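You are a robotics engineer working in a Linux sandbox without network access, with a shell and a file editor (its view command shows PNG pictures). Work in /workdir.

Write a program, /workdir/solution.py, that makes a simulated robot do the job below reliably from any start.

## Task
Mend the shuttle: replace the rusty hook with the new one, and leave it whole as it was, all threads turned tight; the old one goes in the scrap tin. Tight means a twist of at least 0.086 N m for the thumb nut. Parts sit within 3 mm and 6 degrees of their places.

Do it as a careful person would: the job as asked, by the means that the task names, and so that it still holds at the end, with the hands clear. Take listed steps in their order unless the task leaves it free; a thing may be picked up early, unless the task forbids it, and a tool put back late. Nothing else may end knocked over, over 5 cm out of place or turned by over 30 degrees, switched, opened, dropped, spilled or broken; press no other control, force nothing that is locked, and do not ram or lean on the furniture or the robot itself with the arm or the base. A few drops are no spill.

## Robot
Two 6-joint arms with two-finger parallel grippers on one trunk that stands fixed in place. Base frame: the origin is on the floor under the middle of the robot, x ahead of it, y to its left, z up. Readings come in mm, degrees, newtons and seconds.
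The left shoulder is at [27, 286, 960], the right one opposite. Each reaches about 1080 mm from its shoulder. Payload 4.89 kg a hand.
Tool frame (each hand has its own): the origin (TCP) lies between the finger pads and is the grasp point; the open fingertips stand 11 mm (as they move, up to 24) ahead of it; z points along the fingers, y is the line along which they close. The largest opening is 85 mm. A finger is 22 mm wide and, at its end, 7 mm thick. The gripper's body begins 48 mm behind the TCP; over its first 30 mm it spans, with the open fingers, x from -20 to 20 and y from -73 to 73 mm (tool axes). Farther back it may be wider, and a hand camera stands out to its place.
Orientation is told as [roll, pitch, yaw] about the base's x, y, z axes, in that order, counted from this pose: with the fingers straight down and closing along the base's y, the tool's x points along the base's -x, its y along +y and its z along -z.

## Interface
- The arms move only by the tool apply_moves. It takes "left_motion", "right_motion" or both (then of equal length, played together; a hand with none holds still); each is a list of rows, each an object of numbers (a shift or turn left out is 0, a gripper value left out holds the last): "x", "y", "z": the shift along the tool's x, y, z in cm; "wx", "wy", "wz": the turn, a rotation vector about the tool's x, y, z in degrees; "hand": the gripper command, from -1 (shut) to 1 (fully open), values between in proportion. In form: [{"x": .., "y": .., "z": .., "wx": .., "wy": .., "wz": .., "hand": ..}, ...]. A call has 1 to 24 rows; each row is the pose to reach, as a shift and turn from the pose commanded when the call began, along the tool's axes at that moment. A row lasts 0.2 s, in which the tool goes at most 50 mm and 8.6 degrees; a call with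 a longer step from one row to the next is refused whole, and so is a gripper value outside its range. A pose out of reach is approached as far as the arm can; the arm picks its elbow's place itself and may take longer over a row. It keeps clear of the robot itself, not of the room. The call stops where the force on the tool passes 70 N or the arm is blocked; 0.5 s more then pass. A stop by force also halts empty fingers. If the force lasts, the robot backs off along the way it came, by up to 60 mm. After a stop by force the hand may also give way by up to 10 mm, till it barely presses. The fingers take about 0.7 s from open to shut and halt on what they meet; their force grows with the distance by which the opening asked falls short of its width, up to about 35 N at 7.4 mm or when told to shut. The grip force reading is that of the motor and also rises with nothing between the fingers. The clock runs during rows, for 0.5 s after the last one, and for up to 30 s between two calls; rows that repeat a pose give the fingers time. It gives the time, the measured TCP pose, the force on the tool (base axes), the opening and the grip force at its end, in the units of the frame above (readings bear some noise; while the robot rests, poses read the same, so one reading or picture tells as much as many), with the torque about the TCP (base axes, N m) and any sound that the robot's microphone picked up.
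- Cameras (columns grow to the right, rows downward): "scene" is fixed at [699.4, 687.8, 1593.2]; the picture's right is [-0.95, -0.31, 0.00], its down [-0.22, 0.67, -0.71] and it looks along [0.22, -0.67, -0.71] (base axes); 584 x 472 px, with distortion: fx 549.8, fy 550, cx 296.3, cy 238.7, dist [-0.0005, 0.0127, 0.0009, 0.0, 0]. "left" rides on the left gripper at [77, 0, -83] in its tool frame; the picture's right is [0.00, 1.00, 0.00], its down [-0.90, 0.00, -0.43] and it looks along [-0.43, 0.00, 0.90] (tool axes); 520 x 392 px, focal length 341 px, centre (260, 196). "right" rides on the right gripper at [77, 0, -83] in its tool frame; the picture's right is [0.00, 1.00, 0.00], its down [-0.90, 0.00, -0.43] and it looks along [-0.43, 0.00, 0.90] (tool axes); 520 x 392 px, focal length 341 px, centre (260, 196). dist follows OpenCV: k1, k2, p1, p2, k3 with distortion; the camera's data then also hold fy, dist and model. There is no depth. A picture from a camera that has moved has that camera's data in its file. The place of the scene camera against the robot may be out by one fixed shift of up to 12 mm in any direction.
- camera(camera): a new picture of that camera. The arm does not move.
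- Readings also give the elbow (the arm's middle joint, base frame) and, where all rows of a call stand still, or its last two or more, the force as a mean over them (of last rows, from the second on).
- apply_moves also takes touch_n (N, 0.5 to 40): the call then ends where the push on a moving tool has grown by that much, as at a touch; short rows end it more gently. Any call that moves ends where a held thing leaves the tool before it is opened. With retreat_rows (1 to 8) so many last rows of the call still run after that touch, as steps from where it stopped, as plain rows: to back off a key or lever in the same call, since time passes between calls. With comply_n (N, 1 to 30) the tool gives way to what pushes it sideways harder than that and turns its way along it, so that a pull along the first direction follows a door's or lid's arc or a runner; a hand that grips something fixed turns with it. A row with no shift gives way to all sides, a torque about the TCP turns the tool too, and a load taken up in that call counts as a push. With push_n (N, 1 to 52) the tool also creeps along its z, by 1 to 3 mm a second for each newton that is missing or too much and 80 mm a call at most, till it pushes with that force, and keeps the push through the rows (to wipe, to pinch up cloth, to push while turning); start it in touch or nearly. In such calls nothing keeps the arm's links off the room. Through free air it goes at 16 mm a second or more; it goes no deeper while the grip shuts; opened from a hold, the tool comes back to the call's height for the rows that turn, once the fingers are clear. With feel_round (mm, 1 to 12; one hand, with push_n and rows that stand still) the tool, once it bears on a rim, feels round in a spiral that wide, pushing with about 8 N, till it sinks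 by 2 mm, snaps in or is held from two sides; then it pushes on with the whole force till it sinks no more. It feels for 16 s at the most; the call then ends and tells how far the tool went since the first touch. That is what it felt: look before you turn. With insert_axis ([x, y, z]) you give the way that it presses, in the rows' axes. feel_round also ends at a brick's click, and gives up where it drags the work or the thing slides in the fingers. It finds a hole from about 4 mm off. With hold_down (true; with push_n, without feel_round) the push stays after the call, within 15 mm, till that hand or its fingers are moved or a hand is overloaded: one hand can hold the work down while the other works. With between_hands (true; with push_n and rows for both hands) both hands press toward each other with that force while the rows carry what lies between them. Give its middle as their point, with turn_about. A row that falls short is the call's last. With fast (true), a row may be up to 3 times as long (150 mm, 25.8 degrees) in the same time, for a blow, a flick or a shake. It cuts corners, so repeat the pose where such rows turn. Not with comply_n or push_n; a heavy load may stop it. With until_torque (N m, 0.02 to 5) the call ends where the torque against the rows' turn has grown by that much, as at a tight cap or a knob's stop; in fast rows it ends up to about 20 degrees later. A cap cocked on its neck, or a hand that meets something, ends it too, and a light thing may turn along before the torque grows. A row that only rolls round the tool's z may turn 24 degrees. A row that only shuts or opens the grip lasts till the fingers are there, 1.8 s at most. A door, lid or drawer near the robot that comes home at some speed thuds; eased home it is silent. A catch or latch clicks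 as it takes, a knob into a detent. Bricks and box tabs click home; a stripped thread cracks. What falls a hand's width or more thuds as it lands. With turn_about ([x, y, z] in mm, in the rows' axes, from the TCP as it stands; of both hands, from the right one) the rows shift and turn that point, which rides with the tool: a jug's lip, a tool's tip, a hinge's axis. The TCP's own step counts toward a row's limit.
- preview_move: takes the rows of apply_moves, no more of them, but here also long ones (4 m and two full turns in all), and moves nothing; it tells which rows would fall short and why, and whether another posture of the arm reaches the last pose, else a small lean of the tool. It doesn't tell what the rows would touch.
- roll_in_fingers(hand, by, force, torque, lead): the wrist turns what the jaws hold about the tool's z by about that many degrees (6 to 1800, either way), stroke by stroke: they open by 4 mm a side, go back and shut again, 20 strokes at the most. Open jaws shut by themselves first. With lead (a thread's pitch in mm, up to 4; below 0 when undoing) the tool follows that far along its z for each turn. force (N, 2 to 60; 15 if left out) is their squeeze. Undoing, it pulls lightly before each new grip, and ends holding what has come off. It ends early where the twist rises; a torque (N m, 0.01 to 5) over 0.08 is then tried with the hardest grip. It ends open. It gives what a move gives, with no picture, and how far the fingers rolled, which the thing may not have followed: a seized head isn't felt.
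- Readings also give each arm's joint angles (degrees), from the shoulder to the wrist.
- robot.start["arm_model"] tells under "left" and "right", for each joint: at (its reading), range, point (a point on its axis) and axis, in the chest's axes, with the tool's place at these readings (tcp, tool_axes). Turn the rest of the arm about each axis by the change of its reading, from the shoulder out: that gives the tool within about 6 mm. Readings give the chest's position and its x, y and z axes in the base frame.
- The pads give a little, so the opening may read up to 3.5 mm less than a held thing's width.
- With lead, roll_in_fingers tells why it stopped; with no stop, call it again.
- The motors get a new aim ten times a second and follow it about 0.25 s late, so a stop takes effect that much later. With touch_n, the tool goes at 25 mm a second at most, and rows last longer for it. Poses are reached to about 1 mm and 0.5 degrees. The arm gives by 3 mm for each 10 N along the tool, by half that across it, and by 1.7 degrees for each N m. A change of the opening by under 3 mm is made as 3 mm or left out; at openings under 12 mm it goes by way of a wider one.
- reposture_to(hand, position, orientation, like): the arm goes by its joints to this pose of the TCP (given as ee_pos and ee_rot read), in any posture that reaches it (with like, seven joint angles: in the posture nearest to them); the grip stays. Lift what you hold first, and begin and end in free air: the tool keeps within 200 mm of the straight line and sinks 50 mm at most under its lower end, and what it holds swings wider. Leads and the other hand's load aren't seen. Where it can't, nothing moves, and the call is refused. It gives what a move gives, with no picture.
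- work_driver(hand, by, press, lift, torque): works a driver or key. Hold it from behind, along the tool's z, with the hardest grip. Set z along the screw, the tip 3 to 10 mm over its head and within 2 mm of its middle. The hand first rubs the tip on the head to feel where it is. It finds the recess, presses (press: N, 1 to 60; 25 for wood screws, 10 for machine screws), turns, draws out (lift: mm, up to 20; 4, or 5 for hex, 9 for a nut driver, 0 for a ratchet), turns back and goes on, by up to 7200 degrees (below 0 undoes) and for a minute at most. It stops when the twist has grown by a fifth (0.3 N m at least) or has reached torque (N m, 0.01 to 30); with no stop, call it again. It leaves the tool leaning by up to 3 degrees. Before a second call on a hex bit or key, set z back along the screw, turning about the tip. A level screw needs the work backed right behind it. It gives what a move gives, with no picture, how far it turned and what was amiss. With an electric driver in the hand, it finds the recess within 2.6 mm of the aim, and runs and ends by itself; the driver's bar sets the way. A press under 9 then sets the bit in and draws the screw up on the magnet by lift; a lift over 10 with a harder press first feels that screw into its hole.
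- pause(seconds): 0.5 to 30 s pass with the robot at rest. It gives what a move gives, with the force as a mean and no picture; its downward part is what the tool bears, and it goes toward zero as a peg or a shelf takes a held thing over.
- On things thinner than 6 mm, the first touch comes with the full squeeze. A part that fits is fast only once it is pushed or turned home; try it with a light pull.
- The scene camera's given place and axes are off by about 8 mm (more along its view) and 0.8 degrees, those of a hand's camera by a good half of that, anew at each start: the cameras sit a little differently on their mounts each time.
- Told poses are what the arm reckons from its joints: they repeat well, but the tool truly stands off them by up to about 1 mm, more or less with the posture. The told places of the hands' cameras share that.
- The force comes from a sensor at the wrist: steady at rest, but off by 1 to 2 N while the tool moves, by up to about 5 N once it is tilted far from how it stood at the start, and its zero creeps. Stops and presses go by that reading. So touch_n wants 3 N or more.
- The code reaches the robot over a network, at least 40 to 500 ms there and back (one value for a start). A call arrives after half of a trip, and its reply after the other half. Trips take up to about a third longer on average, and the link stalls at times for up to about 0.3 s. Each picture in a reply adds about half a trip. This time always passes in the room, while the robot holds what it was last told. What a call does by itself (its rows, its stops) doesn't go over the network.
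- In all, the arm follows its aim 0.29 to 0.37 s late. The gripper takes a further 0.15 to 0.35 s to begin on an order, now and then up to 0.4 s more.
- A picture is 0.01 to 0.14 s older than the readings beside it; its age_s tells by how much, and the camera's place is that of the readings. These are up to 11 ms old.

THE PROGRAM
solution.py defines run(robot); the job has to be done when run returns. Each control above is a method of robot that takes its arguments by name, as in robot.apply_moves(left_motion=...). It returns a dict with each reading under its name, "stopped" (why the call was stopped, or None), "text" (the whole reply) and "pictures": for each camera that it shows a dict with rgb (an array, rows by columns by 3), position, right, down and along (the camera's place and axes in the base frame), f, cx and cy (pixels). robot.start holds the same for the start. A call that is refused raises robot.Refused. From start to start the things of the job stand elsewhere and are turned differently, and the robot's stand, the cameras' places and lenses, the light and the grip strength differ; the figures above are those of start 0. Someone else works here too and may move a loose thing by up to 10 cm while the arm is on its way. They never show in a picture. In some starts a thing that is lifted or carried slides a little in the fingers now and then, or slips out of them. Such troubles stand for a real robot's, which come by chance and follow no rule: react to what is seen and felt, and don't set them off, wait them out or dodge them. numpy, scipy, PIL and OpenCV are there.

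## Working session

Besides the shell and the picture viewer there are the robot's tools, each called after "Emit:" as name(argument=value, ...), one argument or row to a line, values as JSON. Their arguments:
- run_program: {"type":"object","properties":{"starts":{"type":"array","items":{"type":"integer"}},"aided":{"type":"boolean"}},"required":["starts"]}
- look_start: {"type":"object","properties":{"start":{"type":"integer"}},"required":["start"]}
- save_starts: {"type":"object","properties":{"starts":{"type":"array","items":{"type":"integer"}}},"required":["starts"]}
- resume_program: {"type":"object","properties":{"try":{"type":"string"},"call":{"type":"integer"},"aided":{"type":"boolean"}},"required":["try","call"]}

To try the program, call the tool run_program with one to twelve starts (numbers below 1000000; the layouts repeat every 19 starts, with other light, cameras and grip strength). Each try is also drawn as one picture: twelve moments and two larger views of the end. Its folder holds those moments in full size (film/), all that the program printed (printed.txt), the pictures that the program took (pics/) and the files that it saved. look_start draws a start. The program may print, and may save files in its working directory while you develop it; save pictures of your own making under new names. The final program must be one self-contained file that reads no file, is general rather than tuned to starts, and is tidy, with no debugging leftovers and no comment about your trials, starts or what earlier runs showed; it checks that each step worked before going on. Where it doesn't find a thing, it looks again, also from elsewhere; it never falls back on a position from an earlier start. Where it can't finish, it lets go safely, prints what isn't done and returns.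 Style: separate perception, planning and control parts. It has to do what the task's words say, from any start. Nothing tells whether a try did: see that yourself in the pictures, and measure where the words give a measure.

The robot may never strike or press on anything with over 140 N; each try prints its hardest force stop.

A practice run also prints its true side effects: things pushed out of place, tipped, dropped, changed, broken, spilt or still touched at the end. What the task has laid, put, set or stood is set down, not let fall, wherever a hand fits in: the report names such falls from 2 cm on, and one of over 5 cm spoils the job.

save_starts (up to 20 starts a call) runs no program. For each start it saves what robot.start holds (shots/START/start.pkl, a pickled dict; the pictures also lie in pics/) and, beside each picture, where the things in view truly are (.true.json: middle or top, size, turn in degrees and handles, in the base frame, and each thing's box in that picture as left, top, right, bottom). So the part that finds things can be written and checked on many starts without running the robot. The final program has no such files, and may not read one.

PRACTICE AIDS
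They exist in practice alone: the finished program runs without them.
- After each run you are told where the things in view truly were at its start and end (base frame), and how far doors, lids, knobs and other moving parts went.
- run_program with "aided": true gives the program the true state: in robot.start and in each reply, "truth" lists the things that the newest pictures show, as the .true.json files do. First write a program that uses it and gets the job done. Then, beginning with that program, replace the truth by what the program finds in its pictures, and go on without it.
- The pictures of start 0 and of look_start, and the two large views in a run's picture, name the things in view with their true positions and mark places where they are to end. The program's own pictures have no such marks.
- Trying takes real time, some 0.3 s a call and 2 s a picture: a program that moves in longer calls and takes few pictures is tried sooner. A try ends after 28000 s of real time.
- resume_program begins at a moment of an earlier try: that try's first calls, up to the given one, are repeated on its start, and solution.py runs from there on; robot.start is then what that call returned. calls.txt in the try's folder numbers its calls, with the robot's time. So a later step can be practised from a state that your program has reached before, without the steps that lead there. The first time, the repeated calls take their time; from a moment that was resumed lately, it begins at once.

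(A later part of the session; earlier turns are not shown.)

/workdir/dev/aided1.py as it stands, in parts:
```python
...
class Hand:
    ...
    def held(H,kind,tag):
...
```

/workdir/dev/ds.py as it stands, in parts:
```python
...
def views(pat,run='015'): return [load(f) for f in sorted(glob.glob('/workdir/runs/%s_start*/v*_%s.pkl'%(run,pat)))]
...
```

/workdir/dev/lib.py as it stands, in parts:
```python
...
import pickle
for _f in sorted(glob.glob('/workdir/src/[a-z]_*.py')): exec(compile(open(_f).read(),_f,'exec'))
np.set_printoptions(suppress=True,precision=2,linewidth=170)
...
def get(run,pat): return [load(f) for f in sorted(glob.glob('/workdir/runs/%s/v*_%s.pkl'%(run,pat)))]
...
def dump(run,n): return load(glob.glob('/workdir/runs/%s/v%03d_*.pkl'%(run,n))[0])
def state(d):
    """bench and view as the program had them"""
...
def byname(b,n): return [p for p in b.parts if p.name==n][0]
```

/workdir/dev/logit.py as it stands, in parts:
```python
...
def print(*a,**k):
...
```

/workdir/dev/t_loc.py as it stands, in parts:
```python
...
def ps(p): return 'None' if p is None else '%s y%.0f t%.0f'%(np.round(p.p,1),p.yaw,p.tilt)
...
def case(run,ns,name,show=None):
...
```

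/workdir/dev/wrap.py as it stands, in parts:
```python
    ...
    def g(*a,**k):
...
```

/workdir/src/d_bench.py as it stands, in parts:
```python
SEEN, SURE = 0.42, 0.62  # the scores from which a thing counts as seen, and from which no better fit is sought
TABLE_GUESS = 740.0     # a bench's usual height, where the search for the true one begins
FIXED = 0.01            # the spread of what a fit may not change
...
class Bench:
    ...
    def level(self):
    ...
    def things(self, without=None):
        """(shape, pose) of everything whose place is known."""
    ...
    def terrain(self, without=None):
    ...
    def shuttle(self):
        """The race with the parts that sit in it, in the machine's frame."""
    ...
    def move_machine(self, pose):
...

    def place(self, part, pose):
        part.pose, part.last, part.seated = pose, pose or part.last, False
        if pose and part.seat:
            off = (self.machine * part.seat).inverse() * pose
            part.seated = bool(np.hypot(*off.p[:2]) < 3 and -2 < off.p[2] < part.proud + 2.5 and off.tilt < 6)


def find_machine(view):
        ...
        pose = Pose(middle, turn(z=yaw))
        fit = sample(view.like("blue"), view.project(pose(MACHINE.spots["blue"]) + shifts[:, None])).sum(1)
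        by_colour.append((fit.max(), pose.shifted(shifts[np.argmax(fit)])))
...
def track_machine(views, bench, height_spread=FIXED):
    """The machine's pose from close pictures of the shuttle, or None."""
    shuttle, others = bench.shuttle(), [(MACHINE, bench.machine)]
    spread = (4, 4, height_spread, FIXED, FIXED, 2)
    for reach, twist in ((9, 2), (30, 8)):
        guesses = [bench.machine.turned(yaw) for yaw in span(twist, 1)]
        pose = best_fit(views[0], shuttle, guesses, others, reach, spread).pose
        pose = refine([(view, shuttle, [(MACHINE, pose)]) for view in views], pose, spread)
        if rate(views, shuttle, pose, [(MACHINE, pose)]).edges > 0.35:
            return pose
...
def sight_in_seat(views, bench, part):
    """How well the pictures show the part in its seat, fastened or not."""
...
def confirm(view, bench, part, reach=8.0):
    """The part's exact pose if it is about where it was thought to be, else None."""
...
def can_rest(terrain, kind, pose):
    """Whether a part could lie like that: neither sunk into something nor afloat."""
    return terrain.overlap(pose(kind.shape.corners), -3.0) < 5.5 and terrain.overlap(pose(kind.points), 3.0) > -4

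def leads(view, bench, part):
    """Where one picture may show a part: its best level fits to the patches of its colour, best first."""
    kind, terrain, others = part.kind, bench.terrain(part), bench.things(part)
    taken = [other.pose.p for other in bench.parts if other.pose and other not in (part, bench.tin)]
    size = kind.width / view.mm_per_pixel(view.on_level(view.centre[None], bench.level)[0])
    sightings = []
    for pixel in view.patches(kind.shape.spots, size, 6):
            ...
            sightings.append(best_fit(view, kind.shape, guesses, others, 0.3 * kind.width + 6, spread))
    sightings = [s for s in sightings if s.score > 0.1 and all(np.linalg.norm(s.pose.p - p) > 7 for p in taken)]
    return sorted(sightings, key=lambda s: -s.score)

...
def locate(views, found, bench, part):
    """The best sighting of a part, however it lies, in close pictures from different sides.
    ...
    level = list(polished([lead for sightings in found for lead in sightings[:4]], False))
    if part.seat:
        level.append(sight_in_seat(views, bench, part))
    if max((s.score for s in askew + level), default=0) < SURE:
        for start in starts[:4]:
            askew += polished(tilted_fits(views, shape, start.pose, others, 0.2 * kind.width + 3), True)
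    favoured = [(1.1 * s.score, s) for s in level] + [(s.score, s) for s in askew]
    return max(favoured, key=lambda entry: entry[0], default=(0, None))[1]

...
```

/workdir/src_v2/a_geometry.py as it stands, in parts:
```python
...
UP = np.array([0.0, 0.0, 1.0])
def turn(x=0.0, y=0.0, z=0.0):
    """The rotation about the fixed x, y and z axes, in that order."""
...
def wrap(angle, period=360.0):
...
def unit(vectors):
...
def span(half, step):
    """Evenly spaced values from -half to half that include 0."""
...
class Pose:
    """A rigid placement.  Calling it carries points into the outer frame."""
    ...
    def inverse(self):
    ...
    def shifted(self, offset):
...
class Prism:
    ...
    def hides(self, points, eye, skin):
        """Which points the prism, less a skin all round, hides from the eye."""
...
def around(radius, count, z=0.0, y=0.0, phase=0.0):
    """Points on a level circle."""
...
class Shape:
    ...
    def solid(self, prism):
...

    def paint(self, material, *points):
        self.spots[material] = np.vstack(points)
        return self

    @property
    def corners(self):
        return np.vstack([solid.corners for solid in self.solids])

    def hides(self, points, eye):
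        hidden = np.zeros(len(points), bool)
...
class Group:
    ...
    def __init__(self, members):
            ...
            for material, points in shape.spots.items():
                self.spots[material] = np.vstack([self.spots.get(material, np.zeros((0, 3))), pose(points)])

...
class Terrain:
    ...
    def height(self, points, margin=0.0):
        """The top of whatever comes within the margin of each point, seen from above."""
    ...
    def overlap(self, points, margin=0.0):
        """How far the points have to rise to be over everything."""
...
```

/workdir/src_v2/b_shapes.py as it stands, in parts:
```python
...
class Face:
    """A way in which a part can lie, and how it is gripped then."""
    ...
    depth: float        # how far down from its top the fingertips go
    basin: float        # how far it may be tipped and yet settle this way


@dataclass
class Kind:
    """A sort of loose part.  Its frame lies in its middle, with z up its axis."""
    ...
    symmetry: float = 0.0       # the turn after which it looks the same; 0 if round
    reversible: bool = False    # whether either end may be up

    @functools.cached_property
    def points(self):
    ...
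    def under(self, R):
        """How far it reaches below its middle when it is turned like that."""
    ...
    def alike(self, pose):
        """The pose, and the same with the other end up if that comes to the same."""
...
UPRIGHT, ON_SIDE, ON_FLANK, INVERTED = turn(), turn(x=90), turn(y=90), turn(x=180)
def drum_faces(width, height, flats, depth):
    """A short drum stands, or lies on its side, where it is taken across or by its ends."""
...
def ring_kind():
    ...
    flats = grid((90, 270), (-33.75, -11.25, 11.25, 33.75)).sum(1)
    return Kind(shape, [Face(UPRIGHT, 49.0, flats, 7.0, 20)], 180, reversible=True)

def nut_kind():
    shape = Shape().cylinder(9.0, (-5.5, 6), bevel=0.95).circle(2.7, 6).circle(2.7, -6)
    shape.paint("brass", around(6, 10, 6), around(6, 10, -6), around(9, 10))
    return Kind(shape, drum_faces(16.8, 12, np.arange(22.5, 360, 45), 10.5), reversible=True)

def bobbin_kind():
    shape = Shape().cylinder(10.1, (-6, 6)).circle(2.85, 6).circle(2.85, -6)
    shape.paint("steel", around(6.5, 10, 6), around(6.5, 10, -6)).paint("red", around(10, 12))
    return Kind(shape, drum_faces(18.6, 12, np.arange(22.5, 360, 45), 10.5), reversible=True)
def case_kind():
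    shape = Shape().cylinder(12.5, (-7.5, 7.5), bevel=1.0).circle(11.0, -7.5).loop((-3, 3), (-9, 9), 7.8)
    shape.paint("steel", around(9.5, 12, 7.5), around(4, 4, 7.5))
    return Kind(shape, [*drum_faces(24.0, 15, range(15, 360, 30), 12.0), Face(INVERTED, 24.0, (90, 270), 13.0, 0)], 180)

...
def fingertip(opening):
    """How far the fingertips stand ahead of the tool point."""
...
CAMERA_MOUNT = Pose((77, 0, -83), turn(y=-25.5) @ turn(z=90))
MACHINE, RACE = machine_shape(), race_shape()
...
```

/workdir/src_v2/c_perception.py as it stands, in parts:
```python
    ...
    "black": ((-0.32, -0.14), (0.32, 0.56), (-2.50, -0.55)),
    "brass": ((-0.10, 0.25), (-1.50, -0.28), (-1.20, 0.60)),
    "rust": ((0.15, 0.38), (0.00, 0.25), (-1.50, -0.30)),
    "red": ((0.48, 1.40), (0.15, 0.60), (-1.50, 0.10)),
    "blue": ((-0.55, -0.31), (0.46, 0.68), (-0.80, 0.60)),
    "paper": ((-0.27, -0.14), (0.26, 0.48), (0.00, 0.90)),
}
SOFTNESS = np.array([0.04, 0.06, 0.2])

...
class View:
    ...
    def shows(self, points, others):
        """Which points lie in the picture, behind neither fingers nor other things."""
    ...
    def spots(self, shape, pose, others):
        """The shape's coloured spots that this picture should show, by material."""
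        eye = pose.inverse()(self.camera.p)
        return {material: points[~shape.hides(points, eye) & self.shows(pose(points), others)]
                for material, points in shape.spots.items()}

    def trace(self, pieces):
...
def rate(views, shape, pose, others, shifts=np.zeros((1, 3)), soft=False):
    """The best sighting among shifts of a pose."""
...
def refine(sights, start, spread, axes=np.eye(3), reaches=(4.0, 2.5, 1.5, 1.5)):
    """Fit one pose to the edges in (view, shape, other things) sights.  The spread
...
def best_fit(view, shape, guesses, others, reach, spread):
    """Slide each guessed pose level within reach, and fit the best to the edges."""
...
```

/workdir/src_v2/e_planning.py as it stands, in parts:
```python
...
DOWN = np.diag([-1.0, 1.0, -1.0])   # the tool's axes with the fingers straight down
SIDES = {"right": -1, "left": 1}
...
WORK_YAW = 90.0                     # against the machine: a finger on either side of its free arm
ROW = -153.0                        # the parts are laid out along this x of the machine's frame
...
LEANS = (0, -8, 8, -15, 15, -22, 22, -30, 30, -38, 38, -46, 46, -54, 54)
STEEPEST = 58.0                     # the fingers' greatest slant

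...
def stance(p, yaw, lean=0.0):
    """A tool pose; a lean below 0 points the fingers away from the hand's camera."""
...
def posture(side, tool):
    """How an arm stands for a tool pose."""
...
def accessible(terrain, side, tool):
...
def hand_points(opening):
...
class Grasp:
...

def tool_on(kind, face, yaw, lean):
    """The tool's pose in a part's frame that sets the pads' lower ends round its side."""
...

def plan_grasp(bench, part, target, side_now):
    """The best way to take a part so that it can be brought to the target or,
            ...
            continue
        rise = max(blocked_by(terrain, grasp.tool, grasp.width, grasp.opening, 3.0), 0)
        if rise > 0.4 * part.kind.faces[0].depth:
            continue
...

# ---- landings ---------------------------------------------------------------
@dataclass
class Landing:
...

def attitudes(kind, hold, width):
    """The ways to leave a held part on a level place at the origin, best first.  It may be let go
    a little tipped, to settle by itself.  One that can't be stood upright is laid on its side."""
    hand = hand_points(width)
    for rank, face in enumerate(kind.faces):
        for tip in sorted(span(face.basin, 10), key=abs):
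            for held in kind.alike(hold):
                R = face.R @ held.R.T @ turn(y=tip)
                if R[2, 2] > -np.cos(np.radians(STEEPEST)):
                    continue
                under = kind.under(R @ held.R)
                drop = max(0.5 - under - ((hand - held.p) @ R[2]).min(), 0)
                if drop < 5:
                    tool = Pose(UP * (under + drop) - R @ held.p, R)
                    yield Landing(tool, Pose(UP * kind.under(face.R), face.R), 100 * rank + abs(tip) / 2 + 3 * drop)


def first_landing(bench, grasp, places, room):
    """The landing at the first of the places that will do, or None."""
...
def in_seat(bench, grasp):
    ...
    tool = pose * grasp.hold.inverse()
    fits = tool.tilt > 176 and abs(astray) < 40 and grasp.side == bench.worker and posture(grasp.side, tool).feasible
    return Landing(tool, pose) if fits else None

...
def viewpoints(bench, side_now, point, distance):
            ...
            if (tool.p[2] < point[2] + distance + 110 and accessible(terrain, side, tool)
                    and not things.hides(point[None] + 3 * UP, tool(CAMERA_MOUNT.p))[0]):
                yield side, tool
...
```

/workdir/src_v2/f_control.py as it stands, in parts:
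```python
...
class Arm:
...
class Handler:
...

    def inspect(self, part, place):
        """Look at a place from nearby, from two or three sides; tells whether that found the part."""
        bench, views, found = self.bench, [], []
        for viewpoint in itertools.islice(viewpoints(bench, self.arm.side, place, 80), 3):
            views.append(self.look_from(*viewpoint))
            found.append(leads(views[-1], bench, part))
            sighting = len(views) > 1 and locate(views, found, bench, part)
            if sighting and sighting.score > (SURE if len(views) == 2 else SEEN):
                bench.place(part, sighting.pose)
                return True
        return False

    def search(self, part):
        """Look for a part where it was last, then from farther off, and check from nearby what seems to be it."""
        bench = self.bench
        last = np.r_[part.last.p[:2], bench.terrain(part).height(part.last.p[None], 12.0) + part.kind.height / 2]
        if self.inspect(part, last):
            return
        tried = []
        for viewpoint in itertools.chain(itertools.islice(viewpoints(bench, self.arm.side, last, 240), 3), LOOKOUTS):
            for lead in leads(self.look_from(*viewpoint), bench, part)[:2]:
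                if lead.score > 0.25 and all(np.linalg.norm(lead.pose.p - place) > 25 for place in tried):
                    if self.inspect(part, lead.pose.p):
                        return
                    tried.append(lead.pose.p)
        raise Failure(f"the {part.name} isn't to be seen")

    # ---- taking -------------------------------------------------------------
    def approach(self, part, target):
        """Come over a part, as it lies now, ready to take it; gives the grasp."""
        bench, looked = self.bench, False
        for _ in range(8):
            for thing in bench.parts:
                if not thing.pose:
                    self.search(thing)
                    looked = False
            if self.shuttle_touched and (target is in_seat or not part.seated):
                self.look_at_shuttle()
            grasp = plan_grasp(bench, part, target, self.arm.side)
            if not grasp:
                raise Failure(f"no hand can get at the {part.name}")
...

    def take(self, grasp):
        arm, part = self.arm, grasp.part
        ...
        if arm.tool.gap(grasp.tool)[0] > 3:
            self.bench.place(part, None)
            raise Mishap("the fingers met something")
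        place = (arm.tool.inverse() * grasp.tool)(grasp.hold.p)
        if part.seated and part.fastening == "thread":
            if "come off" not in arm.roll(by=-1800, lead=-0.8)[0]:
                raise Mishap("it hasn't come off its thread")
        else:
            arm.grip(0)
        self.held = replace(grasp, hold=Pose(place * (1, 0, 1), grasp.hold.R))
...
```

View /tmp/m.png

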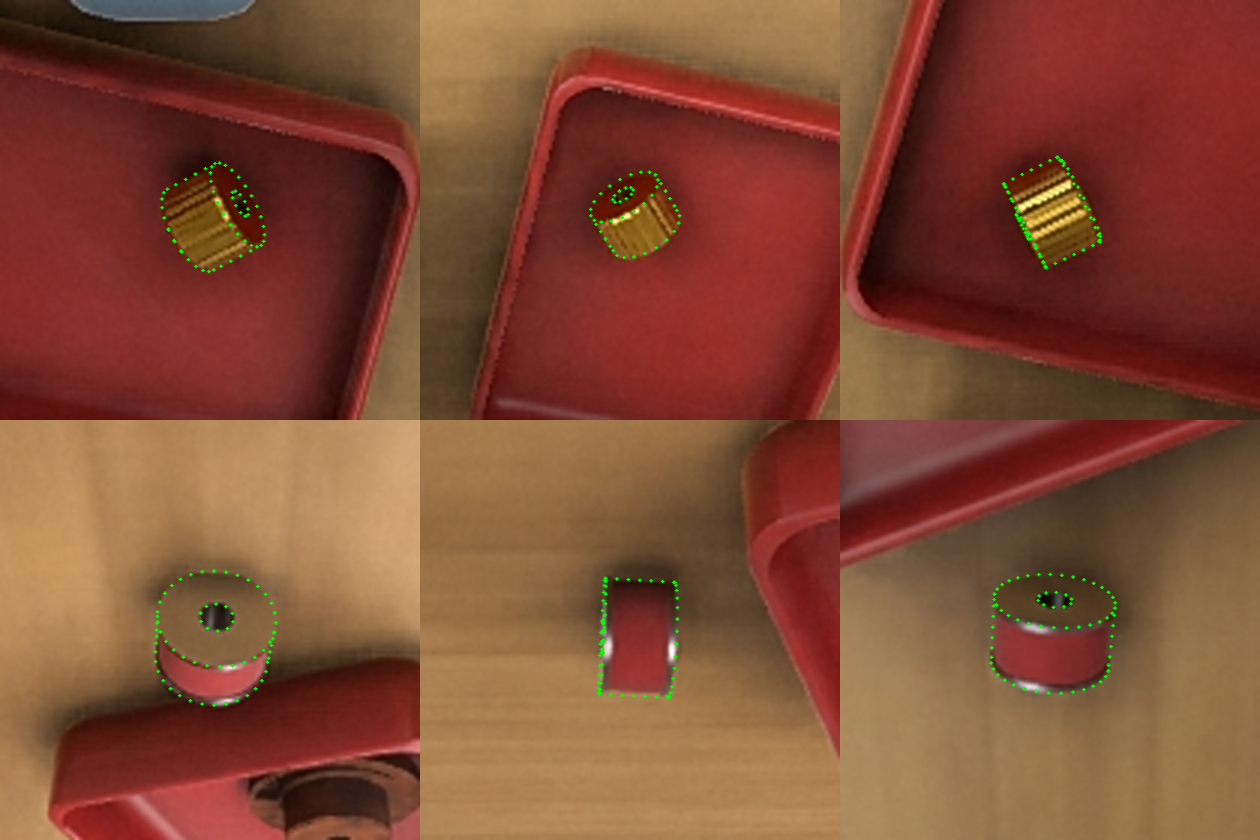

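```bash
cd /workdir; python - <<'E'
def sub(p,old,new,cnt=1):
    s=open(p).read(); assert s.count(old)>=1,(p,old); open(p,'w').write(s.replace(old,new) if cnt==0 else s.replace(old,new,cnt))
A,B,C,D,P,F=['src/'+n+'.py' for n in ('a_geometry','b_shapes','c_perception','d_bench','e_planning','f_control')]
sub(A,'''    def paint(self, material, *points):
        self.spots[material] = np.vstack(points)
        return self
''','''    def paint(self, material, *points):
        """Spots on the surface, each with a second point 1 mm over it."""
        points = np.vstack(points)
        outside = np.array([(points @ solid.normals.T - solid.offsets).max(1) for solid in self.solids])
        solids = [self.solids[index] for index in np.abs(outside).argmin(0)]
        normals = [solid.normals[np.argmax(solid.normals @ p - solid.offsets)] for p, solid in zip(points, solids)]
        self.spots[material] = np.stack([points, points + normals], 1)
        return self
''')
sub(A,"self.spots.get(material, np.zeros((0, 3)))","self.spots.get(material, np.zeros((0, 2, 3)))")
sub(C,'''        eye = pose.inverse()(self.camera.p)
        return {material: points[~shape.hides(points, eye) & self.shows(pose(points), others)]
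                for material, points in shape.spots.items()}
''','''        eye, shown = pose.inverse()(self.camera.p), {}
        for material, spots in shape.spots.items():
            points, normals = spots[:, 0], spots[:, 1] - spots[:, 0]
            facing = (unit(eye - points) * normals).sum(1)
            mirrored = (2 * facing[:, None] * normals - unit(eye - points)) @ pose.R[2]
            plain = (facing > 0.3) & ((mirrored > 0.1) | (material not in METALS))
            shown[material] = points[plain & ~shape.hides(points, eye) & self.shows(pose(points), others)]
        return shown
''')
sub(C,'''SOFTNESS = ''','''METALS = ("steel", "brass")     # these take the table's colour where they mirror it
SOFTNESS = ''')
sub(C,'"brass": ((-0.10, 0.25),','"brass": ((-0.10, 0.40),')
sub(C,'"blue": ((-0.55, -0.31), (0.46, 0.68)','"blue": ((-0.55, -0.31), (0.44, 0.68)')
sub(D,'pose(MACHINE.spots["blue"])','pose(MACHINE.spots["blue"][:, 0])')
sub(B,"around(6, 10, -6), around(9, 10))","around(6, 10, -6), around(9, 16))")
sub(B,'.paint("red", around(10, 12))','.paint("red", around(10, 16))')
sub(B,"around(9.5, 12, 7.5), around(4, 4, 7.5))","around(9.5, 12, 7.5), around(4, 4, 7.5), around(12.5, 16))")
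sub(B,"Face(INVERTED, 24.0, (90, 270), 13.0, 0)], 180)","Face(INVERTED, 24.0, range(0, 360, 30), 13.0, 0)]\n    return Kind(shape, faces, 180, drum=True)")
sub(B,"    return Kind(shape, [*drum_faces(24.0, 15,","    faces = [*drum_faces(24.0, 15,")
sub(B,"10.5), reversible=True)","10.5), reversible=True, drum=True)",0)
sub(B,'''    reversible: bool = False    # whether either end may be up
''','''    reversible: bool = False    # whether either end may be up
    drum: bool = False          # whether it can roll on its side
''')
sub(D,'''    def place(self, part, pose):
        part.pose''','''    def place(self, part, pose):
        """Note where a part is.  A drum on its side is taken to have its y axis up."""
        if pose and part.kind.drum and 45 < pose.tilt < 135:
            pose = pose * Pose(R=turn(z=np.degrees(np.arctan2(-pose.R[2, 0], pose.R[2, 1]))))
        part.pose''')
sub(D,'''    return terrain.overlap(pose(kind.shape.corners), -3.0) < 5.5 and''','''    body = np.vstack([kind.shape.corners, 0.5 * kind.shape.corners])
    return terrain.overlap(pose(body), -3.0) < 5.5 and''')
sub(D,'''    taken = [other.pose.p for other in bench.parts if other.pose and other not in (part, bench.tin)]
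''','')
sub(D,'''    sightings = [s for s in sightings if s.score > 0.1 and all(np.linalg.norm(s.pose.p - p) > 7 for p in taken)]
''','''    taken = [other.pose.p for other in bench.parts if other.pose and other not in (part, bench.tin)]
    sightings = [s for s in sightings if s.score > 0.1 and all(np.linalg.norm(s.pose.p - p) > 7 for p in taken)]
''')
sub(D,'''    if part.seat:
        level.append(sight_in_seat(views, bench, part))
    if max((s.score for s in askew + level), default=0) < SURE:''','''    seated = [sight_in_seat(views, bench, part)] if part.seat else []
    if max((s.score for s in askew + level + seated), default=0) < SURE:''')
sub(D,'''    favoured = [(1.1 * s.score, s) for s in level] + [(s.score, s) for s in askew]
''','''    favoured = [(odds * s.score, s) for odds, some in ((1.2, seated), (1.1, level), (1.0, askew)) for s in some]
''')
sub(D,'''    shuttle, others = bench.shuttle(), [(MACHINE, bench.machine)]
    spread = (4, 4, height_spread, FIXED, FIXED, 2)
''','''    shuttle, spread = bench.shuttle(), (4, 4, height_spread, FIXED, FIXED, 2)
    loose = [(part.kind.shape, part.pose) for part in bench.parts if part.pose and not part.seated]
''')
sub(D,'''        pose = best_fit(views[0], shuttle, guesses, others, reach, spread).pose
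        pose = refine([(view, shuttle, [(MACHINE, pose)]) for view in views], pose, spread)
        if rate(views, shuttle, pose, [(MACHINE, pose)]).edges > 0.35:''','''        pose = best_fit(views[0], shuttle, guesses, [(MACHINE, bench.machine), *loose], reach, spread).pose
        others = [(MACHINE, pose), *loose]
        pose = refine([(view, shuttle, others) for view in views], pose, spread)
        if rate(views, shuttle, pose, others).edges > 0.35:''')
sub(P,"and not things.hides(point[None] + 3 * UP, tool(CAMERA_MOUNT.p))[0]):","and not things.hides(point + around(5, 4, 3), tool(CAMERA_MOUNT.p)).all()):")
E
cat > /tmp/t.py <<'E'
exec(open('/workdir/dev/t_loc.py').read().split("if __name__")[0])
for run,ns,name in (('021_start16',(39,40,41),'outer thumb nut'),('021_start12',(137,138,139),'bobbin'),('021_start16',(32,33),'inner thumb nut'),('021_start16',(34,35,36),'inner thumb nut'),('021_start8',(85,86,87),'inner thumb nut'),('021_start18',(104,105,106),'bobbin case'),('021_start18',(107,108),'bobbin case'),('021_start8',(53,54),'rusty hook'),('021_start9',(27,28,29),'bobbin'),('021_start9',(39,40),'outer thumb nut'),('021_start3',(23,24),'bobbin'),('021_start11',(46,47,48),'race ring'),('021_start16',(21,22),'bobbin case')): case(run,ns,name)
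for run,n in (('021_start3',46),('021_start3',47),('021_start11',49),('021_start17',46)):
    d=dump(run,n); b,v=state(d); print(run,d['tag'],ps(b.machine),ps(track_machine([v],b)),[t['centre'] for t in d['truth'] if 'machine' in t['name']])
E
OMP_NUM_THREADS=1 python /tmp/t.py | sed -e 's/array//g' -e 's/  */ /g'
```

```text
021_start16 (39, 40, 41) outer thumb nut true (([-45., 120., 12.]), 90) got err [-0.4 0.3 0.8] t90 sc 0.54 e0.55 c0.97 sh1.00 1+5s
021_start12 (137, 138, 139) bobbin true (([ 12., 289., 9.]), 90) got err [-0. 0.5 0.9] t91 sc 0.59 e0.62 c0.95 sh1.00 3+7s
021_start16 (32, 33) inner thumb nut true (([ -6., 20., 115.]), 90) got err [0.2 0.7 1.2] t90 sc 0.61 e0.62 c0.98 sh0.72 1+0s
021_start16 (34, 35, 36) inner thumb nut true (([ -6., 20., 115.]), 90) got err [0.3 0.2 1.2] t90 sc 0.65 e0.67 c0.96 sh1.00 2+1s
021_start8 (85, 86, 87) inner thumb nut true (([ 49., 257., 7.]), 180) got err [ -45.5 -216.5 117.3] t0 sc 0.19 e0.29 c0.53 sh1.00 1+4s
021_start18 (104, 105, 106) bobbin case true (([-12., 106., 9.]), 0) got err [-10. -74.9 93.6] t90 sc 0.39 e0.39 c1.00 sh0.97 10+6s
021_start18 (107, 108) bobbin case true (([-12., 106., 9.]), 0) got err [-0.7 0.6 -1.4] t0 sc 0.80 e0.80 c1.00 sh1.00 18+1s
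021_start8 (53, 54) rusty hook true (([ 1., -1., 102.]), 0) got err [-1.2 1.2 -0.7] t0 sc 0.64 e0.68 c0.92 sh0.61 0+1s
021_start9 (27, 28, 29) bobbin true (([ -2., 18., 114.]), 7) got err [ 0.3 -0.3 -0.4] t8 sc 0.59 e0.87 c0.87 sh0.37 3+7s
021_start9 (39, 40) outer thumb nut true (([-2., 97., 8.]), 90) got err [-0.5 0. 1.1] t90 sc 0.46 e0.47 c0.97 sh0.54 1+3s
021_start3 (23, 24) bobbin true (([ -0., -1., 115.]), 0) got err [-0.3 1.2 0.4] t0 sc 0.71 e0.81 c0.82 sh2.00 1+0s
021_start11 (46, 47, 48) race ring true (([-41., -1., 107.]), 10) got err [ 0.5 -0.1 -0. ] t10 sc 0.66 e0.66 c1.00 sh0.92 9+19s
021_start16 (21, 22) bobbin case true (([ 1., 18., 127.]), 4) got err [ 18.6 20.4 -16.7] t106 sc 0.45 e0.45 c1.00 sh0.58 14+6s
021_start3 look_at_shuttle [744.7 -99.1 740.3] y0 t0 [744.7 -99.6 740.3] y0 t0 [[814.0, -240.0, 807.0]]
021_start3 look_at_shuttle [744.7 -99.1 740.3] y0 t0 [745.5 -99.2 740.3] y-0 t0 [[814.0, -240.0, 807.0]]
021_start11 look_at_shuttle [695.1 -49.7 740.2] y0 t0 [694.9 -49.7 740.2] y0 t0 [[764.0, -190.0, 807.0]]
021_start17 look_at_shuttle [745. -50.2 739.8] y1 t0 [744.7 -50.2 739.8] y-0 t0 [[814.0, -190.0, 807.0]]
```

```bash
cd /workdir; cat > dev/ed.py <<'E'
def sub(p,old,new,cnt=1):
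    s=open(p).read(); assert s.count(old)>=1,(p,old); open(p,'w').write(s.replace(old,new) if cnt==0 else s.replace(old,new,cnt))
def cut(p,a,b,new):
    s=open(p).read(); i=s.index(a); j=s.index(b,i); open(p,'w').write(s[:i]+new+s[j:])
A,B,C,D,P,F=['/workdir/src/'+n+'.py' for n in ('a_geometry','b_shapes','c_perception','d_bench','e_planning','f_control')]
E
python - <<'E'
exec(open('/workdir/dev/ed.py').read())
cut(P,'def tool_on(','def plan_grasp(','''def edge_down(point, lean, width):
    """The pose of a leaning tool whose fingertips' lowest edge lies at the point."""
    slope = np.radians(lean)
    tip = stance(point + 11 * np.array([-np.sign(lean) * np.cos(slope), 0, abs(np.sin(slope))]), 0, lean)
    return tip * Pose((0, 0, -fingertip(width)))


def tool_on(kind, face, yaw, lean, offset):
    """The tool's pose in a part's frame that sets the pads' lower ends round its side."""
    slope, half = np.radians(abs(lean)) + 1e-6, face.depth / 2
    behind = (min(half / np.tan(slope), 22 / np.cos(slope) - half * np.tan(slope)) - half * np.tan(slope)) / 2
    lowest = np.array([offset + behind * np.sign(lean), 0, kind.under(face.R) - face.depth])
    return Pose(R=face.R.T @ turn(z=yaw)) * edge_down(lowest, lean, face.width)


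def grasp_options(bench, part, side_now):
    """(cost, grasp) for all ways to set the fingers round a part, whatever stands beside it."""
    kind = part.kind
    sides, styles = ([bench.worker], [(0, 0)]) if part.seated else (SIDES, GRIP_STYLES)
    for pose, face in itertools.product(kind.alike(part.pose), kind.faces):
        if Pose(R=pose.R @ face.R.T).tilt > 50:
            continue
        for yaw, (lean, offset) in itertools.product(face.flats, styles):
            tool = pose * tool_on(kind, face, yaw, lean, offset)
            hold, slant = tool.inverse() * pose, 180 - tool.tilt
            attitude = slant < STEEPEST and next(attitudes(kind, hold, face.width), None)
            if not attitude:
                continue
            astray = abs(wrap(tool.yaw - bench.machine.yaw - WORK_YAW + 5))
            cost = max(slant, abs(lean)) / 3 + abs(offset) + astray / 20 + attitude.cost
            for side, gap in itertools.product(sides, (13, 7)):
                yield (cost + 3 * (side != bench.worker) + 2 * (side != side_now) + 6 * (gap < 10),
                       Grasp(part, side, tool, hold, face.width, face.width + gap))


''')
sub(P,'''STEEPEST = 58.0 ''','''GRIP_STYLES = [(lean, 0) for lean in LEANS] + list(itertools.product((0, -15, 15), (-6, 6)))  # with an offset
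STEEPEST = 58.0 ''')
sub(P,'''grasp.opening, 3.0), 0)
        if rise > 0.4 * part''','''grasp.opening, 2.5), 0)
        if rise > 0.55 * part''')
sub(P,'''# ---- landings''','''def plan_drag(bench, part):
    """(side, start, end) for shut fingers that drag a part by its top into the open, or None."""
    terrain, points = bench.terrain(part), part.pose(part.kind.points)
    top, points = np.r_[part.pose.p[:2], points[:, 2].max()], points + UP

    def worth(shift):
        room = max((room for room in range(0, 70, 10) if terrain.overlap(points + shift, room) < 2), default=0)
        return room - 0.2 * np.linalg.norm(shift)

    shifts = [shift for length in (20, 40, 70, 100) for shift in around(length, 16)
              if bench.machine.inverse()(top + shift)[0] > ROW - 30 and worth(shift) > worth(0 * shift)
              and all(terrain.overlap(points + share * shift, -2.0) < 6 for share in np.linspace(0.1, 1, 10))]
    if points[:, 2].min() > bench.level + 10:
        return None
    for shift, lean, yaw, side in itertools.product(sorted(shifts, key=worth, reverse=True)[:8], LEANS[:11],
                                                    (90, 0, -90, 180, 45, 135, -45, -135), SIDES):
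        start = Pose(top, turn(z=bench.machine.yaw + yaw)) * edge_down(np.zeros(3), lean, 0)
        path = [start.shifted(share * shift) for share in np.linspace(0, 1, 5)]
        if (all(accessible(terrain, side, tool) for tool in (start, path[-1]))
                and all(terrain.overlap(tool(hand_points(0)), 3.0) < -2 for tool in path)):
            return side, start, path[-1]
    return None


# ---- landings''')
sub(P,'''    fits = tool.tilt > 176 and abs(astray) < 40 and grasp.side == bench.worker and posture(grasp.side, tool).feasible
    return Landing(tool, pose) if fits else None''','''    square = tool.tilt > 176 and abs(astray) < 40 and abs(grasp.hold.p[0]) < 3
    return Landing(tool, pose) if square and grasp.side == bench.worker and posture(grasp.side, tool).feasible else None''')

cut(F,'    def inspect(','    def take(','''    def inspect(self, part, place):
        """Look at a place from nearby, from two or three sides; gives the best sighting of the part, if any."""
        views, found, sighting = [], [], None
        for viewpoint in itertools.islice(viewpoints(self.bench, self.arm.side, place, 80), 3):
            views.append(self.look_from(*viewpoint))
            found.append(leads(views[-1], self.bench, part))
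            sighting = locate(views, found, self.bench, part) if len(views) > 1 else None
            if sighting and sighting.score > SURE:
                break
        return sighting

    def likely_places(self, part):
        """Where a part was last, and then what seems to be it when looked for from farther off."""
        bench = self.bench
        last = np.r_[part.last.p[:2], bench.terrain().height(part.last.p[None], 12.0) + part.kind.height / 2]
        yield last
        tried = []
        for viewpoint in itertools.chain(itertools.islice(viewpoints(bench, self.arm.side, last, 240), 3), LOOKOUTS):
            for lead in leads(self.look_from(*viewpoint), bench, part)[:2]:
                if lead.score > 0.25 and all(np.linalg.norm(lead.pose.p - place) > 25 for place in tried):
                    tried.append(lead.pose.p)
                    yield lead.pose.p

    def search(self, part):
        """Find a part, wherever and however it lies."""
        self.bench.place(part, None)
        sightings = []
        for place in self.likely_places(part):
            sightings += filter(None, [self.inspect(part, place)])
            if sightings and sightings[-1].score > CLEAR:
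                break
        best = max(sightings, key=lambda s: s.score, default=None)
        if not best or best.score < FAINT:
            raise Failure(f"the {part.name} isn't to be seen")
        self.bench.place(part, best.pose)

    # ---- taking -------------------------------------------------------------
    def approach(self, part, target):
        """Come over a part, as it lies now, ready to take it; gives the grasp."""
        bench = self.bench
        for _ in range(6):
            searched = [thing for thing in bench.parts if not thing.pose]
            for thing in searched:
                self.search(thing)
            if self.shuttle_touched and (target is in_seat or not part.seated):
                self.look_at_shuttle()
            grasp, planned = plan_grasp(bench, part, target, self.arm.side), part.pose
            if not grasp:
                self.drag_clear(part)
                continue
            view = self.look_from(grasp.side, grasp.tool.shifted(UP * HOVER), grasp.opening)
            if part.seated:
                machine = track_machine([view], bench)
                if machine:
                    bench.move_machine(machine)
                else:
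                    view, = self.look_at_shuttle()
            bench.place(part, confirm(view, bench, part) or (part.pose if part in searched else None))
            if part.pose and np.less(part.pose.gap(planned), (4, 13)).all():
                grasp.tool = part.pose * planned.inverse() * grasp.tool
                self.travel(grasp.side, grasp.tool.shifted(UP * HOVER), grasp.opening)
                return grasp
        raise Mishap("it doesn't stay where it was seen")

    def drag_clear(self, part):
        """Drag a part that is hemmed in over the table, with shut fingers on its top."""
        drag = plan_drag(self.bench, part)
        if not drag:
            raise Failure(f"no hand can get at the {part.name}")
        side, start, end = drag
        self.travel(side, start.shifted(UP * 12), 0)
        self.arm.move(start.shifted(-8 * UP), FEELING, touch_n=3)
        self.arm.move(self.arm.tool.shifted(end.p - start.p - UP), GENTLE, touch_n=15)
        self.arm.rise(HOVER)
        self.bench.place(part, part.pose.shifted(end.p - start.p))
        self.bench.place(part, None)

''')
sub(D,'SEEN, SURE = 0.42, 0.62  # the scores from which a thing counts as seen, and from which no better fit is sought\n',
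'''FAINT = 0.36            # the score from which a sighting is taken for want of a better one,
SEEN = 0.42             # from which a thing counts as seen where it is expected,
CLEAR = 0.52            # from which it is looked for nowhere else,
SURE = 0.62             # and from which no better fit is sought
''')
sub(F,'''        self.bench.place(part, None)
        self.check_grip()

    def check_grip''','''        self.bench.place(part, None)
        self.check_grip()
        if arm.tool.gap(grasp.tool)[1] > 10:       # the wrist is wound up from unscrewing
            self.lift(arm.tool.p[2] + 14)
            arm.move(Pose(arm.tool.p, grasp.tool.R), BRISK)
            self.check_grip()

    def check_grip''')
E
cat > /tmp/t.py <<'E'
exec(open('/workdir/dev/t_why.py').read().split("if __name__")[0])
import time
def pg(g): return g and (g.side,g.tool.p.round(1),posture(g.side,g.tool).angles.round(),g.hold.p.round(1),g.opening,g.target.__name__)
for run,n,name in (('021_start9',42,'outer thumb nut'),('021_start11',22,'bobbin case'),('021_start12',15,'cover'),('021_start11',49,'race ring'),('021_start17',46,'race ring'),('021_start3',46,'race ring'),('021_start18',113,'cover')):
    b,v=state(dump(run,n)); p=byname(b,name); b.place(p,p.pose or Pose((660.6,-51.1,759.1))); t=time.time(); g=plan_grasp(b,p,in_row,'right'); t1=time.time()
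    d=plan_drag(b,p)
    print(run,name,(b.machine.inverse()*p.pose).p,round(p.pose.tilt),pg(g),'%.1fs'%(t1-t),'drag',d and (d[0],posture(d[0],d[1]).angles.round(),(d[2].p-d[1].p).round()),'%.1fs'%(time.time()-t1))
E
OMP_NUM_THREADS=1 python /tmp/t.py | sed -e 's/array//g' -e 's/  */ /g'
```

```text
021_start9 outer thumb nut [-2.3 96.71 7.02] 90 ('right', ([791.8, 7.7, 767.1]), ([ 0., -15., -83.]), ([-5.4, -0. , 22.2]), 29.8, 'in_row') 1.5s drag ('right', ([ 0., -8., -90.]), ([ 8., 18., 0.])) 0.2s
021_start11 bobbin case [ 8.7 206.22 7.49] 180 ('right', ([703.9, 156.6, 765.9]), ([ 0., 0., 92.]), ([ 0. , -0. , 18.1]), 37.0, 'in_row') 3.1s drag ('right', ([ 0., -0., 0.]), ([-27., -65., 0.])) 0.2s
021_start12 cover [-122.43 -45.76 29.02] 90 None 0.2s drag ('right', ([ 0., -0., -0.]), ([-49., 49., 0.])) 0.6s
021_start11 race ring [-40.66 -1.39 106.76] 10 ('right', ([655. , -46.9, 870.7]), ([ 9., -21., 124.]), ([11.4, -0.5, 21.2]), 62.0, 'in_row') 5.6s drag None 0.5s
021_start17 race ring [-31.21 -0.24 98.41] 43 None 1.3s drag None 0.5s
021_start3 race ring [ -2. -0.68 114.06] 12 ('right', ([ 741.7, -101. , 873.9]), ([-2., -4., 82.]), ([-0.1, 0. , 19.5]), 62.0, 'in_row') 0.6s drag None 0.6sTraceback (most recent call last):
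  File "/tmp/t.py", line 5, in <module>
    b,v=state(dump(run,n)); p=byname(b,name); b.place(p,p.pose or Pose((660.6,-51.1,759.1))); t=time.time(); g=plan_grasp(b,p,in_row,'right'); t1=time.time()
              ~~~~^^^^^^^
  File "<string>", line 80, in dump
IndexError: list index out of range
```

```bash
cd /workdir; python - <<'E'
exec(open('/workdir/dev/ed.py').read())
sub(B,'''    basin: float        # how far it may be tipped and yet settle this way
''','''    basin: float        # how far it may be tipped and yet settle this way
    ear: float = 0.0    # how far along its y axis it is gripped
''')
sub(B,'''    return Kind(shape, [Face(UPRIGHT, 49.0, flats, 7.0, 20)], 180, reversible=True)''',
'''    by_ears = [Face(UPRIGHT, 18.0, (90, 270), 10.0, 0, y) for y in (-37, 37)]
    return Kind(shape, [Face(UPRIGHT, 49.0, flats, 7.0, 20), *by_ears], 180, reversible=True)''')
sub(P,'''    return Pose(R=face.R.T @ turn(z=yaw)) * edge_down''','''    return Pose((0, face.ear, 0), face.R.T @ turn(z=yaw)) * edge_down''')
sub(P,'''        for yaw, (lean, offset) in itertools.product(face.flats, styles):
            tool = pose * tool_on(kind, face, yaw, lean, offset)
''','''        ahead = pose.R[:, 1]
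        frame = Pose(pose.p, turn(x=np.degrees(np.arcsin(ahead[2])), z=pose.yaw)) if face.ear else pose
        for yaw, (lean, offset) in itertools.product(face.flats, styles):
            tool = frame * tool_on(kind, face, yaw, lean, offset)
''')
sub(P,'''+ abs(offset) + astray / 20''','''+ abs(offset) + abs(face.ear) + astray / 20''')
cut(P,'def attitudes(','def first_landing(','''def attitudes(kind, hold, width):
    """The ways to leave a held part on a level place at the origin, best first.  It may be let go a little
    tipped, to settle by itself.  One that can't be stood upright is laid on its side, or as it hangs."""
    hand = hand_points(width)
    ways = [(100 * rank + abs(tip) / 2, face.R @ held.R.T @ turn(y=tip), face.R)
            for rank, face in enumerate(kind.faces)
            for tip in sorted(span(face.basin, 10), key=abs) for held in kind.alike(hold)]
    for cost, R, settled in [*ways, (500, DOWN, turn(z=Pose(R=DOWN @ hold.R).yaw))]:
        if R[2, 2] < -np.cos(np.radians(STEEPEST)):
            under = kind.under(R @ hold.R)
            drop = max(0.5 - under - ((hand - hold.p) @ R[2]).min(), 0)
            if drop < 5:
                tool = Pose(UP * (under + drop) - R @ hold.p, R)
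                yield Landing(tool, Pose(UP * kind.under(settled), settled), cost + 3 * drop)


''')
E
sed -i "s/,('021_start18',113,'cover')//" /tmp/t.py; OMP_NUM_THREADS=1 python /tmp/t.py | sed -e 's/array//g' -e 's/  */ /g'; head -30 runs/021_start17/calls.txt; grep -n "v04[2-6]" runs/021_start17/log.txt; sed -n 175,215p runs/021_start17/calls.txt | cut -c1-100
```

```text
021_start9 outer thumb nut [-2.3 96.71 7.02] 90 ('right', ([791.8, 7.7, 767.1]), ([ 0., -15., -83.]), ([-5.4, -0. , 22.2]), 29.8, 'in_row') 1.4s drag ('right', ([ 0., -8., -90.]), ([ 8., 18., 0.])) 0.2s
021_start11 bobbin case [ 8.7 206.22 7.49] 180 ('right', ([703.9, 156.6, 765.9]), ([ 0., 0., 92.]), ([ 0. , -0. , 18.1]), 37.0, 'in_row') 2.8s drag ('right', ([ 0., -0., 0.]), ([-27., -65., 0.])) 0.2s
021_start12 cover [-122.43 -45.76 29.02] 90 None 0.2s drag ('right', ([ 0., -0., -0.]), ([-49., 49., 0.])) 0.6s
021_start11 race ring [-40.66 -1.39 106.76] 10 ('right', ([655. , -46.9, 870.7]), ([ 9., -21., 124.]), ([11.4, -0.5, 21.2]), 62.0, 'in_row') 4.0s drag None 0.5s
021_start17 race ring [-31.21 -0.24 98.41] 43 None 2.1s drag None 0.6s
021_start3 race ring [ -2. -0.68 114.06] 12 ('right', ([ 741.7, -101. , 873.9]), ([-2., -4., 82.]), ([-0.1, 0. , 19.5]), 62.0, 'in_row') 0.6s drag None 0.6s
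1 1.6 s apply_moves
2 1.6 s camera
3 3.3 s apply_moves
4 3.4 s camera
5 5.0 s apply_moves
6 5.1 s camera
7 8.0 s apply_moves
8 8.1 s camera
9 9.7 s apply_moves
10 9.8 s camera
11 11.5 s apply_moves
12 11.6 s camera
13 14.5 s apply_moves
14 15.7 s apply_moves
15 15.8 s camera
16 17.7 s apply_moves
17 17.8 s camera
18 20.4 s apply_moves
19 22.8 s apply_moves
20 23.0 s camera
21 32.5 s apply_moves
22 33.9 s apply_moves
23 35.0 s apply_moves
24 35.1 s camera
25 39.5 s apply_moves
26 39.5 s camera
27 44.3 s apply_moves
28 46.4 s apply_moves
29 50.8 s apply_moves
30 52.2 s apply_moves
282:    v042 approach c191
298:    v043 inspect c202
301:    v044 inspect c204
305:    v045 inspect c206
312:    v046 look_at_shuttle c210
175 874.9 s apply_moves
176 875.0 s camera
177 878.0 s apply_moves
178 879.5 s apply_moves
179 883.1 s apply_moves
180 884.3 s apply_moves
181 884.4 s camera
182 890.0 s apply_moves
183 892.0 s apply_moves
184 893.3 s apply_moves
185 895.1 s apply_moves
186 895.2 s camera
187 898.4 s apply_moves
188 900.3 s apply_moves
189 901.9 s apply_moves
190 903.5 s apply_moves
191 903.6 s camera
192 907.6 s apply_moves
193 909.6 s apply_moves
194 912.9 s apply_moves
195 914.3 s apply_moves
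196 915.7 s apply_moves
197 917.5 s apply_moves
198 919.6 s pause
199 921.6 s apply_moves
200 923.5 s apply_moves
201 925.8 s apply_moves
202 925.8 s camera
203 933.0 s apply_moves
204 933.1 s camera
205 949.2 s apply_moves
206 949.2 s camera
207 974.8 s apply_moves
208 976.2 s apply_moves
209 977.5 s apply_moves
210 977.6 s camera
211 983.2 s apply_moves
212 984.4 s apply_moves
213 984.5 s camera
214 989.3 s apply_moves
215 990.7 s apply_moves
```

```bash
cd /workdir; cat > /tmp/t3.py <<'E'
exec(open('/workdir/dev/t_why.py').read().split("if __name__")[0])
b,v=state(dump('021_start17',46)); p=byname(b,'race ring'); T=b.terrain(p); print(p.pose.p,p.pose.R)
for cost,g in sorted(grasp_options(b,p,'right'),key=lambda o:o[0]):
    if g.width>20 or g.side!='right' or g.opening>26: continue
    po=posture(g.side,g.tool)
    if abs(po.angles[1])>16: continue
    pts=g.tool(hand_points(g.opening)); h=T.height(pts,2.5)-pts[:,2]
    print(g.side,np.round(po.angles),round(cost),b.machine.inverse()(g.tool.p),accessible(T,g.side,g.tool),'bl',round(blocked_by(T,g.tool,g.width,g.opening,2.5),1),b.machine.inverse()(pts[h.argmax()]))
E
python /tmp/t3.py | head -20
```

```text
[713.77 -51.07 838.16] [[ 0.73  0.06 -0.68]
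 [-0.08  1.    0.  ]
 [ 0.67  0.05  0.74]]
right [ 0. -3. 86.] 54 [-34.25 -38.02 114.15] True bl 20.7 [-54.97 -46.1   89.99]
right [ 0. -3. 86.] 54 [-28.32  35.63 118.15] True bl 8.2 [ -1.57  37.67 108.76]
right [ 0. -3. 86.] 60 [-34.73 -44.   113.82] True bl 21.0 [-55.45 -52.07  89.67]
right [ 0. -3. 86.] 60 [-27.84  41.6  118.48] True bl 8.3 [ -1.68  36.34 108.69]
right [ 0.  5. 86.] 60 [-28.1   38.36 119.6 ] True bl 7.3 [ -1.46  39.06 109.72]
right [ 0.  5. 86.] 61 [-34.03 -35.29 115.6 ] True bl 19.2 [-53.6  -29.14  91.52]
right [  0. -11.  86.] 62 [-34.48 -40.9  115.29] True bl 20.7 [-54.92 -45.53  90.02]
right [  0. -11.  86.] 62 [-28.55  32.75 119.3 ] True bl 6.4 [ -1.7   36.05 110.58]
right [ 0. -3. 86.] 63 [-28.8   29.66 117.83] True bl 8.2 [ -1.47  39.   108.83]
right [ 0. -3. 86.] 63 [-33.77 -32.05 114.47] True bl 20.4 [-54.49 -40.12  90.31]
right [ 0. 12. 86.] 63 [-27.99  39.68 120.41] True bl 6.7 [ -1.45  39.16 110.26]
right [ -0.   3. -94.] 63 [-34.25 -38.02 114.15] True bl 20.7 [-54.97 -46.1   89.99]
right [ -0.   3. -94.] 63 [-28.32  35.63 118.15] True bl 8.2 [ -1.57  37.67 108.76]
right [ 0. 12. 86.] 67 [-27.51  45.66 120.74] True bl 4.9 [ -1.55  37.98 112.1 ]
right [ 0. 12. 86.] 69 [-33.92 -33.97 116.41] True bl 18.7 [-53.74 -30.78  91.96]
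right [ -0.   3. -94.] 69 [-34.73 -44.   113.82] True bl 21.0 [-55.45 -52.07  89.67]
right [ -0.   3. -94.] 69 [-27.84  41.6  118.48] True bl 8.3 [ -1.68  36.34 108.69]
```

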